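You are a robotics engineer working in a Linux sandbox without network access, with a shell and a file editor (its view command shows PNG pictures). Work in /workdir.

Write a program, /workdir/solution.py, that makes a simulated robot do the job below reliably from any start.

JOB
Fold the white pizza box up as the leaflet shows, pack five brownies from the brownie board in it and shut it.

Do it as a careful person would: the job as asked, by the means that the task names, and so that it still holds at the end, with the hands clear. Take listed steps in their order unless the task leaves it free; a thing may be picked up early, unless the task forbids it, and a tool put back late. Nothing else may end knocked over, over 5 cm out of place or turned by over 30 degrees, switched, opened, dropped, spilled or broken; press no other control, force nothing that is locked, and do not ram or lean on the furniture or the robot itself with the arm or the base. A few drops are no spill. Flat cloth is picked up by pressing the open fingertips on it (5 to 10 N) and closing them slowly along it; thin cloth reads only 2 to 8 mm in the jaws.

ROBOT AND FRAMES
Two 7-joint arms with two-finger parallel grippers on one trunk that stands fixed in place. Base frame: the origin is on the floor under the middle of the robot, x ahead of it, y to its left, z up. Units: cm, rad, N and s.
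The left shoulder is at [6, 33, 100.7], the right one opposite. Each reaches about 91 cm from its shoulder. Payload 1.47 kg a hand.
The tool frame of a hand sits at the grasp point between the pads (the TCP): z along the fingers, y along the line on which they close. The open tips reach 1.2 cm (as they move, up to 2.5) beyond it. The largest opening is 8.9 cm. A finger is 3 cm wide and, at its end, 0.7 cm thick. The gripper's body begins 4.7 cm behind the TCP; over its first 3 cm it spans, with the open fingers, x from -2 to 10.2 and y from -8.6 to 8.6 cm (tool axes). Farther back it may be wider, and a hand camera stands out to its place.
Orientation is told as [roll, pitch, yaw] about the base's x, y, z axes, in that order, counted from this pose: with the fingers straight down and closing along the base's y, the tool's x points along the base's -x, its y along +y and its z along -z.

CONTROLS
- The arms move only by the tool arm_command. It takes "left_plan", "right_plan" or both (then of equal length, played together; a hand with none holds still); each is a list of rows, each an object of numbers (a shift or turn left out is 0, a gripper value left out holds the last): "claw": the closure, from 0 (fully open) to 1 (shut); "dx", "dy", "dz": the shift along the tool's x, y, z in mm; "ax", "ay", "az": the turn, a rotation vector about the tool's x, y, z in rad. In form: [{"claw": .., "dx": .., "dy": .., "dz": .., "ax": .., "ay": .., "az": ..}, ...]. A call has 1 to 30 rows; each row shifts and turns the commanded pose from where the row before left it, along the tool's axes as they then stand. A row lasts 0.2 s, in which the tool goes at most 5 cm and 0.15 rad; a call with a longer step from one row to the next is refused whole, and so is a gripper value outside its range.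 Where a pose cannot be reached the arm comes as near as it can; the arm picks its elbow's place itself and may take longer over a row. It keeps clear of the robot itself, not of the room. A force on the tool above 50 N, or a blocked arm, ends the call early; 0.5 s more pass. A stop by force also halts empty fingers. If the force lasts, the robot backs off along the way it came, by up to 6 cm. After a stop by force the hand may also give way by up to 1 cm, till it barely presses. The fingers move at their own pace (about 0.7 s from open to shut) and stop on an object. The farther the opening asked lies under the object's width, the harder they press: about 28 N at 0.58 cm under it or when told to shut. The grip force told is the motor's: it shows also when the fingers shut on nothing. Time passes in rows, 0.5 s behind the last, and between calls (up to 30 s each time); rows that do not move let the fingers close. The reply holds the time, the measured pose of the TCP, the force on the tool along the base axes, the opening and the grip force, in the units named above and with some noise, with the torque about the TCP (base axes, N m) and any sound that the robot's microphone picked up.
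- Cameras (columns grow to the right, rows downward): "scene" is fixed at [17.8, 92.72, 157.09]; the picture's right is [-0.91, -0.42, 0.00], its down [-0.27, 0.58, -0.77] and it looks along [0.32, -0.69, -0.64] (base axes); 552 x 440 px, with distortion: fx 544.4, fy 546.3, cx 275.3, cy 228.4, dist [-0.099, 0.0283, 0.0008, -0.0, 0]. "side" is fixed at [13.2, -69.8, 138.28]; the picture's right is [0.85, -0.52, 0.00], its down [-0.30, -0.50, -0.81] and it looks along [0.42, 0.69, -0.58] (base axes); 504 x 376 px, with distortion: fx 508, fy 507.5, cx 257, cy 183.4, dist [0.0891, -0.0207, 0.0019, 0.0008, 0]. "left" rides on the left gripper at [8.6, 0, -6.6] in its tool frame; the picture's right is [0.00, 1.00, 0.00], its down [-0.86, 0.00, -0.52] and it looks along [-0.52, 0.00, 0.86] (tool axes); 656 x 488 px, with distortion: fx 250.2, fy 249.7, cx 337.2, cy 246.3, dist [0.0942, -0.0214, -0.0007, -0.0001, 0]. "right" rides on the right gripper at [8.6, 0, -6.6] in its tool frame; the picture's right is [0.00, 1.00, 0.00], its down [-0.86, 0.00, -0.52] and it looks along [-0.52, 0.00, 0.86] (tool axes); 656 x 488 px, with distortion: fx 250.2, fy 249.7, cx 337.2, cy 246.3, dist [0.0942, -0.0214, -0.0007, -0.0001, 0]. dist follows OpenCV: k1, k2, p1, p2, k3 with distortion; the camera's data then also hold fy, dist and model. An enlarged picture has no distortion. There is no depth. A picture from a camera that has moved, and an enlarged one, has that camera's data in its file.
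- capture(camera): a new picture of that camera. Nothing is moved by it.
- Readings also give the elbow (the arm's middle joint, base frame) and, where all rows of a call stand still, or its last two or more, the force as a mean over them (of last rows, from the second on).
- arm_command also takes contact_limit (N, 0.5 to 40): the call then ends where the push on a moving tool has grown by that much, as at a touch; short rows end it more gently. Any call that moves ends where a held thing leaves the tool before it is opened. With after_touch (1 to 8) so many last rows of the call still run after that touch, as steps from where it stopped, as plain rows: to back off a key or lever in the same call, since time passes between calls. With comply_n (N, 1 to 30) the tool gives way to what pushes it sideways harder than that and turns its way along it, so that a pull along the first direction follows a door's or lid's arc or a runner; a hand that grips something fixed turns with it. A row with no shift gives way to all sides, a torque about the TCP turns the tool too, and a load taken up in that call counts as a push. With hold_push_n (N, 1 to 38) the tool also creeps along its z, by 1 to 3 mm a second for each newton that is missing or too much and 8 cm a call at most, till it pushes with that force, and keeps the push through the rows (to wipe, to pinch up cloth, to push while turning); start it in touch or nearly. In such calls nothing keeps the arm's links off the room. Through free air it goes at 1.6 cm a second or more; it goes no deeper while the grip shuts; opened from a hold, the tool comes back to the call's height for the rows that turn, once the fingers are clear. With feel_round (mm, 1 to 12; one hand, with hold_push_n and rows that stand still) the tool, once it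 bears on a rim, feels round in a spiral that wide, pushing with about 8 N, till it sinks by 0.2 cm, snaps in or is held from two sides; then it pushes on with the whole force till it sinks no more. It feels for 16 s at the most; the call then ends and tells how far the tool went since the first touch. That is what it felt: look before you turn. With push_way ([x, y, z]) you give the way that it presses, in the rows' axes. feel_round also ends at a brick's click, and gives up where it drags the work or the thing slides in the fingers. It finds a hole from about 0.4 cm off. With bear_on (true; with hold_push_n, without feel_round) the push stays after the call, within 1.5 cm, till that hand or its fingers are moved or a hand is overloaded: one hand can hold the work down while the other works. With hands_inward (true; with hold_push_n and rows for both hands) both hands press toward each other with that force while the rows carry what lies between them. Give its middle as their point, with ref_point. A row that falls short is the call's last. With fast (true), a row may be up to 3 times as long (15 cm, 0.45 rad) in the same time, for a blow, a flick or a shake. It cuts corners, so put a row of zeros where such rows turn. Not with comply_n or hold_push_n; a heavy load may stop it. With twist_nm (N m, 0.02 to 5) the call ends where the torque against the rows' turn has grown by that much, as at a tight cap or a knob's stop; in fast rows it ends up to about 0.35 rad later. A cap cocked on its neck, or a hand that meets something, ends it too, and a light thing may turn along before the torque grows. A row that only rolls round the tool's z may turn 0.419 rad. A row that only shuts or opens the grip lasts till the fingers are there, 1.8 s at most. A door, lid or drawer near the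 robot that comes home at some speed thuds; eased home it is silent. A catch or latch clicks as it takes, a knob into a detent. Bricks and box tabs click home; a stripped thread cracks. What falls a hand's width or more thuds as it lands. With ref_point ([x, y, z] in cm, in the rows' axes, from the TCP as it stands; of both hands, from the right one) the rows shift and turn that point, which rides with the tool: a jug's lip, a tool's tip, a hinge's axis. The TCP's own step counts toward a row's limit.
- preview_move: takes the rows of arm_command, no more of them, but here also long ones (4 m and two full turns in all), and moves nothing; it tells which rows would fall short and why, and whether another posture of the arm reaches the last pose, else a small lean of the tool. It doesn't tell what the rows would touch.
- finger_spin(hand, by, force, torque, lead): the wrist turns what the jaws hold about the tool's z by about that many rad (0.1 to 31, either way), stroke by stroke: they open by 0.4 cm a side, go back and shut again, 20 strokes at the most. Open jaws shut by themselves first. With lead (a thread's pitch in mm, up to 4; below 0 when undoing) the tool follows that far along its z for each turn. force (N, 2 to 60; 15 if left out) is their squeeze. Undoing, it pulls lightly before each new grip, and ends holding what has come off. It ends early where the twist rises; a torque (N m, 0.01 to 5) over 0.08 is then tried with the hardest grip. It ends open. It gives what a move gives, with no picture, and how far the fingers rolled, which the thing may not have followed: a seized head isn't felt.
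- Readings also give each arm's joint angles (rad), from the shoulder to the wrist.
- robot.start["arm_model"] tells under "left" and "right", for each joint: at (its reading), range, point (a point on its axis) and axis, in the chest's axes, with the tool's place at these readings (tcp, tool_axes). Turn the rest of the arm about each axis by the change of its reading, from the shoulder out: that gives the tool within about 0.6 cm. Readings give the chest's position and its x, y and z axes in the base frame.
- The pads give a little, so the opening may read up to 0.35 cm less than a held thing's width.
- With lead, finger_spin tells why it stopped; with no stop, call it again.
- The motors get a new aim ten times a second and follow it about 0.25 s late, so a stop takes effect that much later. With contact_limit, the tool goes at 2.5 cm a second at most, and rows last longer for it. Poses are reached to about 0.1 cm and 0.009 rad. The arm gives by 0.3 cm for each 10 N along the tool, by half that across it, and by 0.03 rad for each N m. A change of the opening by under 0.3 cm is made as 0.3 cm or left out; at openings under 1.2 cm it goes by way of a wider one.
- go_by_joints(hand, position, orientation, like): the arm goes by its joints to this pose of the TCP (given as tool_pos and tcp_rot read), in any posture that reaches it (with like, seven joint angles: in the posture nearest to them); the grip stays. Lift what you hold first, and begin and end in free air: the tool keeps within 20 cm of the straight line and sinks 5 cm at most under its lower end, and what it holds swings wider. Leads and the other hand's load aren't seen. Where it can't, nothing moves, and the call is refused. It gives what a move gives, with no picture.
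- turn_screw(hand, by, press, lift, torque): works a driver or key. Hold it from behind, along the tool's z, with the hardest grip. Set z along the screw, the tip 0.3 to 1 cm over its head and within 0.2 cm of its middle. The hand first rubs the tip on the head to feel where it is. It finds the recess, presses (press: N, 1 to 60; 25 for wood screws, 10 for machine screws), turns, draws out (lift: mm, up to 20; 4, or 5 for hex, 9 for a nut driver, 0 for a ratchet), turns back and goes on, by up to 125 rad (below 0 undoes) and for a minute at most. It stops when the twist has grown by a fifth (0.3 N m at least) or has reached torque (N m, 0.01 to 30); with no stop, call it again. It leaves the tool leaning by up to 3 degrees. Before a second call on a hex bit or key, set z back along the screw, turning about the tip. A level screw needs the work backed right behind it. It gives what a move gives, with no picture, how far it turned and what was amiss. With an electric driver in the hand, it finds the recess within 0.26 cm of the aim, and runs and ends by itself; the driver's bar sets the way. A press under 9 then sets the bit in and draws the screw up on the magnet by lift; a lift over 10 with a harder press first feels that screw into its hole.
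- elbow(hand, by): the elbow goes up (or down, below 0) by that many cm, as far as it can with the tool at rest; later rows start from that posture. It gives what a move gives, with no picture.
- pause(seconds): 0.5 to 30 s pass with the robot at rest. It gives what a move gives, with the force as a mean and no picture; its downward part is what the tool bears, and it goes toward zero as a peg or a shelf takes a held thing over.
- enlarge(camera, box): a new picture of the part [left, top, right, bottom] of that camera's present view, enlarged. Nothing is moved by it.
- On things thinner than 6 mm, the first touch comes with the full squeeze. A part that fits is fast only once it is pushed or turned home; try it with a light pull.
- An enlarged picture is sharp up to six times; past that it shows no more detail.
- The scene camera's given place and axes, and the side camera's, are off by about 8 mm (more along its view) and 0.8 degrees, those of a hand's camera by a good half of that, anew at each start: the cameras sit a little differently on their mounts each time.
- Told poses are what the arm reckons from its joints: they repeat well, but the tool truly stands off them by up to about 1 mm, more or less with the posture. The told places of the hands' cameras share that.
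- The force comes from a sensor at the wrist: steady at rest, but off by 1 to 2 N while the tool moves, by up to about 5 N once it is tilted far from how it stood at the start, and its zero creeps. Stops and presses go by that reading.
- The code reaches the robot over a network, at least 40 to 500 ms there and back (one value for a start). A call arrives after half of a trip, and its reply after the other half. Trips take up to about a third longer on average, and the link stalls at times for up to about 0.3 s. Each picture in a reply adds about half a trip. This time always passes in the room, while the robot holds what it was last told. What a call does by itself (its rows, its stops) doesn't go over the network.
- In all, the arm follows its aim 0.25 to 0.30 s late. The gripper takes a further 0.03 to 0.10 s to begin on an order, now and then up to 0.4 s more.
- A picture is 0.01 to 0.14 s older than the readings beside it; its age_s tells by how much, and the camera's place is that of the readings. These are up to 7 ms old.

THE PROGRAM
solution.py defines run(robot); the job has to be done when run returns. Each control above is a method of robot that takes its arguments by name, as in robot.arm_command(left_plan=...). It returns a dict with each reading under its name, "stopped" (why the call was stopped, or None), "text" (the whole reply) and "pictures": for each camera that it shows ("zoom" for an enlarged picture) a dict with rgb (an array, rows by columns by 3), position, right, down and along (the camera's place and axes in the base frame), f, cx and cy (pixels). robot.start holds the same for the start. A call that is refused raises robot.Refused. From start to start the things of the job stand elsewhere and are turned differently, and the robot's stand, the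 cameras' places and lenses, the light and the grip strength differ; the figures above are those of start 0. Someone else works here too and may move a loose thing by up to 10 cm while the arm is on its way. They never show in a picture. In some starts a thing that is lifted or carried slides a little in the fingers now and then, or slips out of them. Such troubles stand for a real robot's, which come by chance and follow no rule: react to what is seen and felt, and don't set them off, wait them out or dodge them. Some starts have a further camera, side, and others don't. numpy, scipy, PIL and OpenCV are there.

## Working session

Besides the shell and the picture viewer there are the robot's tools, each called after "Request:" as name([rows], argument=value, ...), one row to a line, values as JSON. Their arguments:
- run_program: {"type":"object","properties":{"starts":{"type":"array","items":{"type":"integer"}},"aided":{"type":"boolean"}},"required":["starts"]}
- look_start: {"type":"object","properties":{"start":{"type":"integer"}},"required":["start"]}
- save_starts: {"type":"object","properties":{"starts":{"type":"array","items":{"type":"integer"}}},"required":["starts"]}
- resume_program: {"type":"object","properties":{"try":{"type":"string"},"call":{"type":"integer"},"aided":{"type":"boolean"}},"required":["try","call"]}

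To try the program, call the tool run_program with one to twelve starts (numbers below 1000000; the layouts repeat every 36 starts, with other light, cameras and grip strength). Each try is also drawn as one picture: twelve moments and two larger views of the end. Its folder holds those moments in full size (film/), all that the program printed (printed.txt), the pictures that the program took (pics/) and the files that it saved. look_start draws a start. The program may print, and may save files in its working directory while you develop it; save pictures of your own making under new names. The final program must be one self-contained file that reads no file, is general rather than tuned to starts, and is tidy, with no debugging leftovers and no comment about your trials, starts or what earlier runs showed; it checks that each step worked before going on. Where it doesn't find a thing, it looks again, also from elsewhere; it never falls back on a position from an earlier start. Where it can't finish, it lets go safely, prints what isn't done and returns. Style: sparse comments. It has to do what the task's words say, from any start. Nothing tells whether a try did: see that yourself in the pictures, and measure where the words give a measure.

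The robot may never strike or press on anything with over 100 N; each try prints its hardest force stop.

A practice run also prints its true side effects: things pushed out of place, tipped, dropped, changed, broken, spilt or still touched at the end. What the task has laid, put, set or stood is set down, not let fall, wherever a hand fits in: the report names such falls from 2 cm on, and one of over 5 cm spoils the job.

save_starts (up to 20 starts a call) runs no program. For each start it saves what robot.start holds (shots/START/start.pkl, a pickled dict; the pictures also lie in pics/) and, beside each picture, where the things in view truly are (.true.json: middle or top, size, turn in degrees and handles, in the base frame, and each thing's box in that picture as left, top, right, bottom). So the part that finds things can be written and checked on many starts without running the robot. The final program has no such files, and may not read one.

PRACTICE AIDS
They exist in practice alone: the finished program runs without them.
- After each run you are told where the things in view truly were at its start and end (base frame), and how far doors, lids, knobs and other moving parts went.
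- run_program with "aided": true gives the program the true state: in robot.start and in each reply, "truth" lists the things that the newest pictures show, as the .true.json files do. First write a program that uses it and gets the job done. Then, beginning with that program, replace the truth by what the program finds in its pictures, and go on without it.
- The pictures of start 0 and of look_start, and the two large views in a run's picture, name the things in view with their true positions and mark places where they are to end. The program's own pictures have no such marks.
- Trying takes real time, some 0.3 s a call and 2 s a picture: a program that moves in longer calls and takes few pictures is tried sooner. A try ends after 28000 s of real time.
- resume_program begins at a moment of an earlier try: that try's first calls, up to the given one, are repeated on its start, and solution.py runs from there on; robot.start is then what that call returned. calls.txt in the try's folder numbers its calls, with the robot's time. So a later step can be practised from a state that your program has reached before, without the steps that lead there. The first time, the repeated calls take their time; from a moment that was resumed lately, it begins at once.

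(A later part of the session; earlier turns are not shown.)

```bash
cd /workdir && python3 - <<'E'
import cv2,numpy as np,glob
fs=[f'runs/062_start13/snap_{n}r.png' for n in (259,261,263,265,283,287)]
ims=[cv2.resize(cv2.imread(f),(520,390),interpolation=cv2.INTER_AREA) for f in fs]
for f,im in zip(fs,ims): cv2.putText(im,f[5:],(3,14),0,0.5,(0,0,255),1)
cv2.imwrite('v/a.png',np.vstack([np.hstack(ims[:3]),np.hstack(ims[3:])]))
E
for i in 10 11 12; do ./T 063 13 $i 260 | grep -v LOOK | cut -d' ' -f1,3-; done
```

```text
== flap up call 145 robot 263s real 75s
[146] l(0.05 30.08 13.92) F(-0 -0 -0) w0.00 r(0.05 13.98 11.89) F(-1 0 -2) w0.00 fbe=89 fs=90 nbe=91 ns=89 wt=81 
[147] r(-0.05 22.02 1.33) F(-0 0 -1) w0.00 iw=98 
[148] r(-0.00 22.00 0.36) F(-1 -5 17) w0.00  
[149] bear_on l(0.00 29.97 14.05) F(0 -0 -0) w0.00 r(0.03 21.99 0.29) F(-1 -10 33) w0.00
[150] l(0.02 39.72 0.69) F(0 -0 -0) w0.00 |r F(-2 -10 34)  
[151] l(0.10 39.77 -0.13) F(-1 0 3) w0.00 |r F(-2 -10 34)  
[152] l(0.07 38.88 -0.15) F(-0 20 2) w0.00 |r F(-2 -10 34)  
[153] l(0.05 38.10 2.37) F(0 19 8) w0.00 |r F(-3 -10 34) flap=36 
[154] l(0.09 39.89 0.19) F(0 0 0) w0.00 |r F(-3 -10 34) flap=13 
[155] l(0.02 34.50 3.37) F(-0 3 0) w0.00 |r F(-2 -10 33) flap=94 
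[157] l(0.05 39.74 7.91) F(-0 0 -0) w0.00 |r F(-2 -10 34) flap=49 
[158] ease_off l(0.09 39.74 7.84) F(-0 0 0) w0.00 r(0.57 22.04 2.06) F(-1 -0 -0) w0.00
[159] r(0.53 22.06 10.06) F(-0 -0 -0) w0.00  
[160] l(0.05 30.01 14.84) F(0 0 -0) w0.00 r(-0.01 0.02 14.96) F(-0 -0 1) w0.00 ffe=90 fw=90 
[161] l(3.01 17.09 16.92) F(-0 0 -0) w0.00 r(3.07 -14.90 17.10) F(-0 -0 1) w0.00 nfe=90 
== near wing up call 163 robot 292s real 122s
[164] l(-13.05 30.17 13.96) F(-0 -0 0) w0.00 r(3.00 14.00 12.09) F(-1 -0 -0) w0.00  
[165] r(2.96 21.96 1.47) F(-0 -0 -0) w0.00  
[166] r(3.00 22.04 0.35) F(4 0 16) w0.00  
PRINT the near wing up: stopped in row 8 (right hand): the arm was blocked (hand on something outside)
[168] ease_off l(-13.03 30.13 13.96) F(0 0 0) w0.00 r(4.83 22.41 5.30) F(0 0 -0) w0.00
[169] l(-13.04 30.27 13.95) F(-0 0 -0) w0.00 r(4.82 22.42 5.31) F(-0 0 -0) w0.00  
[170] l(-13.07 30.40 14.40) F(0 0 -0) w0.00 r(4.87 22.38 14.01) F(-0 0 0) w0.00  
[171] l(-2.88 16.08 16.97) F(-0 -0 0) w0.00 r(2.99 -14.99 17.02) F(-0 0 1) w0.00  
[174] l(-12.92 30.04 13.97) F(-0 -0 0) w0.00 r(3.10 13.93 12.05) F(-0 0 -0) w0.00  
[175] r(3.08 21.99 1.52) F(0 0 0) w0.00  
[176] r(2.92 22.02 0.34) F(3 -0 17) w0.00  
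PRINT the near wing up: stopped in row 8 (right hand): the arm was blocked (hand on something outside)
[178] ease_off l(-12.93 30.02 13.97) F(0 0 0) w0.00 r(4.89 22.35 5.30) F(-0 0 -0) w0.00
[179] l(-12.93 30.13 13.95) F(0 0 -0) w0.00 r(4.87 22.37 5.30) F(-0 0 -0) w0.00  
[180] l(-12.91 30.24 14.37) F(-0 0 -1) w0.00 r(4.72 22.40 13.94) F(-0 0 -1) w0.00  
[181] l(-2.75 16.20 17.02) F(0 0 -0) w0.00 r(2.96 -14.85 17.03) F(0 0 2) w0.00  
[184] l(-12.93 29.96 13.96) F(-0 0 0) w0.00 r(2.98 13.88 12.04) F(0 0 -0) w0.00  
[185] r(2.89 21.97 1.49) F(-0 0 0) w0.00  
[186] r(2.99 22.08 0.34) F(4 -0 17) w0.00  
PRINT the near wing up: stopped in row 8 (right hand): the arm was blocked (hand on something outside)
[188] ease_off l(-12.96 29.98 13.94) F(-0 0 0) w0.00 r(4.92 22.43 5.31) F(-0 -1 -0) w0.00
[189] l(-12.98 30.05 13.89) F(-0 -0 0) w0.00 r(4.89 22.44 5.30) F(-0 -0 -0) w0.00  
[190] l(-13.05 30.12 14.34) F(0 0 0) w0.00 r(4.91 22.44 14.08) F(-0 -1 -0) w0.00  
[191] l(-2.77 16.05 17.10) F(-0 0 -0) w0.00 r(3.01 -14.99 17.01) F(0 0 1) w0.00  
[194] l(-13.08 30.06 13.90) F(-0 0 -0) w0.00 r(2.92 14.05 12.02) F(-0 -0 -0) w0.00  
[195] r(2.94 21.99 1.51) F(0 -0 -0) w0.00  
[196] r(2.97 22.02 0.33) F(4 -0 18) w0.00  
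PRINT the near wing up: stopped in row 8 (right hand): the arm was blocked (hand on something outside)
[198] ease_off l(-13.00 30.06 13.92) F(-0 -0 -0) w0.00 r(4.85 22.39 5.37) F(-0 -0 0) w0.00
[199] l(-13.07 30.14 13.83) F(-0 0 0) w0.00 r(4.84 22.36 5.34) F(-0 -0 0) w0.00  
[200] l(-13.12 30.19 14.25) F(-0 0 -0) w0.00 r(4.81 22.33 13.80) F(-0 -0 -0) w0.00  
[201] l(-2.79 16.14 16.99) F(-0 0 0) w0.00 r(2.95 -15.01 16.98) F(-0 -0 1) w0.00  
PRINT could not fold the near wing up. Not done: near wing up, far wing up, back wall up, pack five brownies, shut the lid
[204] l(-2.73 16.31 16.99) F(-0 0 0) w0.00 r(2.95 -15.05 16.98) F(0 -0 1) w0.00  
[205] l(-2.66 16.53 17.50) F(-0 0 0) w0.00 r(2.93 -15.07 17.41) F(0 -0 1) w0.00  
```

View /workdir/v/a.png

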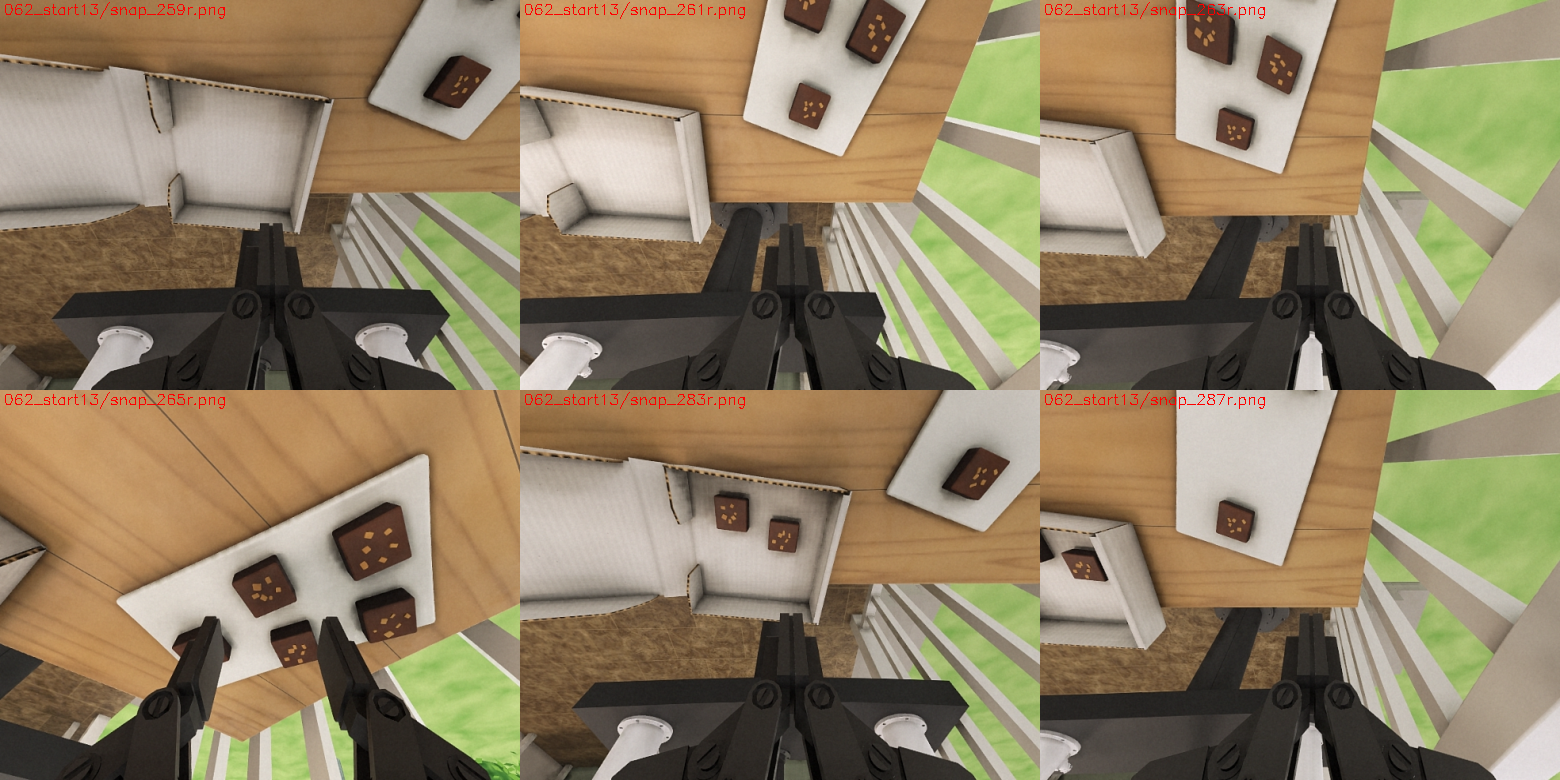

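```bash
cd /workdir && wc -l src/*.py && cat src/geo.py && cat src/arms.py
```

```text
  186 src/arms.py
   29 src/cake.py
  115 src/dbg.py
  256 src/eyes.py
  163 src/geo.py
  604 src/job.py
   56 src/table.py
 1409 total
"""Fold the pizza box, pack five brownies in it and shut it."""
import re
from typing import NamedTuple

import cv2
import numpy as np
from scipy import ndimage
from scipy.spatial.transform import Rotation

HANDS = ('left', 'right')
EX, EY, UP = np.eye(3)
FINGERS_DOWN = np.diag([-1.0, 1.0, -1.0])
FULL_OPEN = 8.9
TIP = np.array([0, 0, 2.5])
PAD = 1.45
CARD = 0.3
BROWNIE = np.array([4.0, 4.0, 1.8])
USUAL_TABLE = 74.0


class Trouble(Exception):
    """A step went wrong and may be tried again."""


class GiveUp(Exception):
    """The job can't be finished."""


def vec(*values):
    return np.array(values, float)


def sin(degrees):
    return np.sin(np.radians(degrees))


def cos(degrees):
    return np.cos(np.radians(degrees))


def unit(v):
    return v / np.linalg.norm(v, axis=-1, keepdims=True)


def spin(rotation_vector):
    return Rotation.from_rotvec(rotation_vector).as_matrix()


def turn(axis, degrees):
    return spin(unit(axis) * np.radians(degrees))


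def tool(yaw, toward=EY, lean=0.0):
    """Tool axes: fingers down, turned by yaw, the wrist then leant over toward a side."""
    return turn(np.cross(UP, toward), lean) @ turn(UP, yaw) @ FINGERS_DOWN


def tip_reach(width):
    return TIP[2] + 1.13 * (np.sqrt(30.25 - (width / 2 - 1) ** 2) - 5.41)


def narrow_side(axes, way, width=0.0):
    """The point on the narrow side of the fingertips that faces a way."""
    return vec(PAD * np.sign(axes[:, 0] @ way), 0, tip_reach(width))


class Aim(NamedTuple):
    """Where a point of the tool is to be, and with what force it is to push there."""
    place: np.ndarray
    axes: np.ndarray
    width: float
    push: np.ndarray
    point: np.ndarray


class Frame:
    """A level frame on the table."""

    def __init__(self, origin, yaw=0.0):
        self.origin, self.yaw, self.axes = np.array(origin, float), yaw, turn(UP, yaw)

    def world(self, points):
        return self.origin + np.asarray(points, float) @ self.axes.T

    def local(self, points):
        return (np.asarray(points, float) - self.origin) @ self.axes

    def aim(self, place, axes, width=None, push=(0, 0, 0), point=TIP):
        return Aim(self.world(place), self.axes @ axes, width, self.axes @ push, np.asarray(point, float))


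# The blank, from the middle of its base: X across it, Y toward the lid.
SIDE_X, WALL_Y, EAR_Y, WALL_HIGH = 9.15, 9.66, 9.33, 5.12
LID_X, LID_Y, FLAP_Y, FRONT_END = 8.73, 14.77, 33.1, -20.4
WING_HIGH, FLAP_HIGH = 4.42, 4.3


def blank_panels():
    """name: (parent, point on the crease, way out from the crease, outline)"""
    def both(half):
        return half + [(-x, y) for x, y in half[::-1]]

    panels = {
        'base': (None, None, None, both([(SIDE_X, -WALL_Y), (SIDE_X, WALL_Y)])),
        'front wall': ('base', (0, -WALL_Y), -EY, both([(9.25, -14.78), (9.25, -WALL_Y)])),
        'wall top': ('front wall', (0, -14.78), -EY, both([(8.9, -15.43), (8.9, -14.78)])),
        'inner wall': ('wall top', (0, -15.43), -EY, both([(8.6, FRONT_END), (8.9, -15.43)])),
        'back wall': ('base', (0, WALL_Y), EY, both([(9.25, WALL_Y), (9.25, LID_Y)])),
        'lid': ('back wall', (0, LID_Y), EY, both([(8.8, LID_Y), (8.8, FLAP_Y)])),
        'flap': ('lid', (0, FLAP_Y), EY, both([(8.3, FLAP_Y), (7.1, FLAP_Y + FLAP_HIGH)])),
    }
    ear = [(9.45, EAR_Y), (14.1, EAR_Y), (14.1, 13.25), (13.1, 15.27), (9.45, 15.27)]
    side = [(SIDE_X, -EAR_Y), (14.28, -EAR_Y), (14.28, EAR_Y), (SIDE_X, EAR_Y)]
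    wing = [(LID_X, 15.4), (9.6, 15.6), (10.5, 16.15), (11.4, 17.15), (12.15, 18.4), (13.05, 20.1),
            (13.05, 30.8), (LID_X, 32.47)]
    tab = [(3.2, -20.7), (6.7, -20.7), (6.7, FRONT_END), (3.2, FRONT_END)]
    for s, word in ((-1, 'near'), (1, 'far')):
        panels[f'{word} side'] = ('base', (s * SIDE_X, 0), s * EX, np.multiply(side, (s, 1)))
        panels[f'{word} front ear'] = (f'{word} side', (0, -EAR_Y), -EY, np.multiply(ear, (s, -1)))
        panels[f'{word} back ear'] = (f'{word} side', (0, EAR_Y), EY, np.multiply(ear, (s, 1)))
        panels[f'{word} wing'] = ('lid', (s * LID_X, 0), s * EX, np.multiply(wing, (s, 1)))
        panels[f'{word} tab'] = ('inner wall', None, None, np.multiply(tab, (s, 1)))
    return panels


class Panel:
    def __init__(self, parent, crease, out, outline):
        self.parent, self.out = parent, out
        self.crease = None if crease is None else vec(*crease, CARD / 2)
        self.corners = np.array([(x, y, CARD / 2) for x, y in outline])
        ends = np.roll(self.corners, -1, 0)
        normals = np.cross(unit(ends - self.corners), UP)
        normals *= np.sign(((self.corners - self.corners.mean(0)) * normals).sum(1))[:, None]
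        self.normals, self.bounds = normals, (normals * self.corners).sum(1)
        rim = [(a + (b - a) * (k + 0.5) / n, normal)
               for a, b, normal in zip(self.corners, ends, normals)
               for n in [int(np.linalg.norm(b - a) / 0.9)] for k in range(n)]
        self.rim, self.rim_out = map(np.array, zip(*rim))

    def covers(self, points):
        return (points @ self.normals.T <= self.bounds + 1e-6).all(-1)


PANELS = {name: Panel(*spec) for name, spec in blank_panels().items()}
CREASES = [name for name, panel in PANELS.items() if panel.crease is not None]
SIDE_NAME = {-1: 'near', 1: 'far'}


def lineage(name):
    return [] if name is None else [name] + lineage(PANELS[name].parent)


def folded(frame, angles):
    """Rotation and shift that take each panel from the flat blank into the base frame."""
    placed = {None: (frame.axes, frame.origin)}
    for name, panel in PANELS.items():
        axes, shift = placed[panel.parent]
        if panel.crease is not None:
            fold = turn(np.cross(panel.out, UP), angles[name])
            axes, shift = axes @ fold, shift + axes @ (panel.crease - fold @ panel.crease)
        placed[name] = axes, shift
    del placed[None]
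    return placed


def to_state(place, axes):
    """A pose as six numbers: the place, the tilt about x and y, and the yaw."""
    side = np.cross(-UP, axes[:, 2])
    tilt = side / max(np.linalg.norm(side), 1e-9) * np.arccos(np.clip(-axes[2, 2], -1, 1))
    level = spin(-tilt) @ axes @ FINGERS_DOWN
    return vec(*place, *tilt[:2], (np.arctan2(level[1, 0], level[0, 0]) + np.pi / 4) % (2 * np.pi) - np.pi / 4)


def state_axes(state):
    return spin(vec(*state[3:5], 0)) @ spin(state[5] * UP) @ FINGERS_DOWN


def row_between(start, end):
    axes = state_axes(start)
    shift = 10 * (end[:3] - start[:3]) @ axes
    twist = Rotation.from_matrix(axes.T @ state_axes(end)).as_rotvec()
    return dict(zip(('dx', 'dy', 'dz', 'ax', 'ay', 'az'), map(float, np.r_[shift.round(4), twist.round(6)])))


class Arms:
    """Takes the hands through aims, allowing for how the arms give under a push."""
    JOINT_GIVE = vec(0.68, 0.56, 1.64, 1.5, 2.1, 1.5, 2.8) * 1e-3
    MOST_GIVE = 2.9

    def __init__(self, robot):
        self.robot, self.reading, self.model = robot, robot.start, robot.start['arm_model']
        self.shoulder = {h: np.add(self.model[h]['point'][0], robot.start['chest position']) for h in HANDS}
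        self.bias = {h: np.zeros(3) for h in HANDS}
        self.zero = {h: np.zeros(3) for h in HANDS}
        self.state = {h: self.measured(h) for h in HANDS}
        self.clicked = self.lost = False
        self.bearing_ways = {}

    def pose(self, hand):
        axes = Rotation.from_euler('xyz', self.reading[hand + '_tcp_rot']).as_matrix() @ FINGERS_DOWN
        return np.array(self.reading[hand + '_tool_pos'], float), axes

    def where(self, hand, point=TIP):
        place, axes = self.pose(hand)
        return place + axes @ point

    def force(self, hand):
        return self.reading[hand + '_force'] - self.zero[hand]

    def width(self, hand):
        return self.reading[hand + '_width']

    def bearing(self, hand, place):
        return np.arctan2(*(place - self.shoulder[hand])[1::-1])

    def measured(self, hand):
        """The present state, its yaw counted within the last joint's one turn."""
        state = to_state(*self.pose(hand))
        roll = self.reading[hand + '_joint angles'][6] * (1 if hand == 'left' else -1)
        state[5] += 2 * np.pi * np.round((self.bearing(hand, state[:3]) + np.pi + roll - state[5]) / (2 * np.pi))
        return state

    def stretch(self, hand, aim):
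        """The part of its full length that the arm needs for an aim."""
        points = np.array(self.model[hand]['point'])
        full = np.linalg.norm(points[3] - points[0]) + np.linalg.norm(points[4] - points[3])
        wrist = (self.model[hand]['tcp'] - points[4]) @ np.array(self.model[hand]['tool_axes']).T
        way = (aim.place - self.shoulder[hand]) @ aim.axes - aim.point
        return np.hypot(np.linalg.norm(way[:2]) - np.linalg.norm(wrist[:2]), way[2] - abs(wrist[2])) / full

    def nearer(self, hand, aim):
        """The aim, drawn back toward the shoulder till it is within easy reach."""
        while self.stretch(hand, aim) > 0.95:
            aim = aim._replace(place=aim.place + unit((self.shoulder[hand] - aim.place) * (1, 1, 0)))
        return aim

    def jacobian(self, hand):
        model, axes, shift, joints = self.model[hand], np.eye(3), np.zeros(3), []
        for axis, point, then, now in zip(model['axis'], model['point'], model['at'],
                                          self.reading[hand + '_joint angles']):
            axis, point = axes @ unit(np.array(axis)), axes @ point + shift
            joints.append((axis, point))
            rotation = spin(axis * (now - then))
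            axes, shift = rotation @ axes, rotation @ (shift - point) + point
        tcp = axes @ model['tcp'] + shift
        return np.array([np.r_[np.cross(axis, tcp - point) / 100, axis] for axis, point in joints]).T

    def give(self, hand, aim):
        """Shift and turn by which the arm yields to an aim's push."""
        along = aim.axes[:, 2] * (aim.axes[:, 2] @ aim.push)
        moment, jacobian = np.cross(aim.axes @ aim.point / 100, aim.push), self.jacobian(hand)
        give = jacobian @ (self.JOINT_GIVE * (np.r_[aim.push, moment] @ jacobian))
        return np.r_[100 * give[:3] + 0.034 * along + 0.0125 * (aim.push - along), give[3:] + 0.019 * moment]

    def goal(self, hand, aim):
        give = self.give(hand, aim)
        give /= max(1, np.linalg.norm(give[:3]) / self.MOST_GIVE)
        state = to_state(aim.place - aim.axes @ aim.point + give[:3] + self.bias[hand], spin(give[3:]) @ aim.axes)
        state[5] = np.clip(state[5], *(self.bearing(hand, state[:3]) + np.radians([9, 351])))
        return state

    def bear_on(self, hand, aim):
        """Press with an aim's full push, also while the other hand works."""
        self.move(step=0.7, **{hand: [aim._replace(push=0 * aim.push), aim._replace(push=0.6 * aim.push)]})
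        way = unit(self.give(hand, aim)[:3])
        self.bearing_ways[hand] = way
        self.reading = self.robot.arm_command(
            **{hand + '_plan': [{'dz': 0.0}] * 8}, bear_on=True, hold_push_n=float((aim.push - self.zero[hand]) @ way),
            push_way=list(map(float, way @ state_axes(self.state[hand]))))
        if self.reading['stopped']:
            raise Trouble(self.reading['stopped'].split(';')[0])

    def ease_off(self):
        """End what bear_on began."""
        while self.bearing_ways:
            hand, way = self.bearing_ways.popitem()
            row = row_between(self.state[hand], self.state[hand] - np.r_[1.8 * way, 0, 0, 0])
            self.reading = self.robot.arm_command(**{hand + '_plan': [row] * 3 + [{'dz': 0.0}]})
            self.state[hand] = self.measured(hand) + np.r_[self.bias[hand], 0, 0, 0]

    def move(self, step=4.5, rest=0, touch=None, trim=False, **plans):
        """Play each hand's aims, leg by leg together. True if it ended at a touch.

        With trim, the hands that end without a push take their place error and force zero there."""
        plans = {h: plan if isinstance(plan, list) else [plan] for h, plan in plans.items()}
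        legs = [{h: plan[min(k, len(plan) - 1)] for h, plan in plans.items()}
                for k in range(max(map(len, plans.values())))]
        legs = [{h: (self.goal(h, aim), aim.width) for h, aim in leg.items()} for leg in legs]
        others = {h: (self.state[h], None) for h in HANDS if h not in plans}
        for _ in range(3):
            why, done = self.play(legs, step, rest + trim, touch)
            if why in (None, 'touch'):
                break
            if why != 'interrupted':
                raise Trouble(why)
            legs = [{**others, **leg} for leg in legs[done:]]
        else:
            raise Trouble('a place could not be reached')
        for hand, plan in plans.items():
            if trim and not why and not plan[-1].push.any():
                self.bias[hand] = np.clip(self.state[hand][:3] - self.pose(hand)[0], -0.5, 0.5)
                self.zero[hand] = np.array(self.reading[hand + '_force'])
        return why == 'touch'

    def play(self, legs, step, rest, touch):
        """Returns why the rows ended early, if they did, and how many legs were done."""
        path, rows, owner = {h: [self.state[h]] for h in legs[0]}, {h: [] for h in legs[0]}, []
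        for index, leg in enumerate(legs):
            gaps = [goal - path[h][-1] for h, (goal, _) in leg.items()]
            count = int(np.ceil(max(max(np.linalg.norm(g[:3]) / step, np.linalg.norm(g[3:]) / 0.136, 0.1) for g in gaps)))
            extra = rest if index == len(legs) - 1 else 0
            owner += [index] * (count + extra)
            for hand, (goal, width) in leg.items():
                states = list(np.linspace(path[hand][-1], goal, count + 1)) + [goal] * extra
                added = [row_between(a, b) for a, b in zip(states, states[1:])]
                if width is not None:
                    added[0]['claw'] = float(np.clip(1 - width / FULL_OPEN, 0, 1))
                path[hand] += states[1:]
                rows[hand] += added
        limit = {'contact_limit': touch} if touch else {}
        for first in range(0, len(owner), 30):
            last = min(first + 30, len(owner))
            self.reading = self.robot.arm_command(**{h + '_plan': r[first:last] for h, r in rows.items()}, **limit)
            stopped, text = self.reading['stopped'], self.reading['text']
            self.clicked |= bool(re.search(r'heard:.*click', text))
            if stopped and "row's line" in stopped:
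                for hand, states in path.items():
                    fine = np.concatenate([np.linspace(a, b, 100) for a, b in zip(states[first:last], states[first + 1:])])
                    self.state[hand] = fine[np.linalg.norm(fine[:, :3] - self.measured(hand)[:3] - self.bias[hand], axis=1).argmin()]
                return 'touch', 0
            if stopped:
                self.lost |= 'left the tool' in stopped
                self.state = {h: self.measured(h) for h in HANDS}
                row = re.search(r'row (\d+)', stopped)
                done = owner[min(first + (int(row[1]) if row else 1), last) - 1]
                return 'interrupted' if 'left the tool' in stopped else stopped.split(';')[0], done
            short = re.findall(r'(left|right) hand out of reach', text)
            for hand in path:
                self.state[hand] = self.measured(hand) if hand in short else path[hand][last]
            if short:
                return 'interrupted', owner[last - 1]
        return None, len(legs)

    def here(self, hand, shift=(0, 0, 0), width=None):
        """An aim near the present pose, without a push."""
        return Aim(self.where(hand) + shift, self.pose(hand)[1], width, np.zeros(3), TIP)

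    def wait(self, seconds):
        self.reading = self.robot.pause(seconds=seconds)
```

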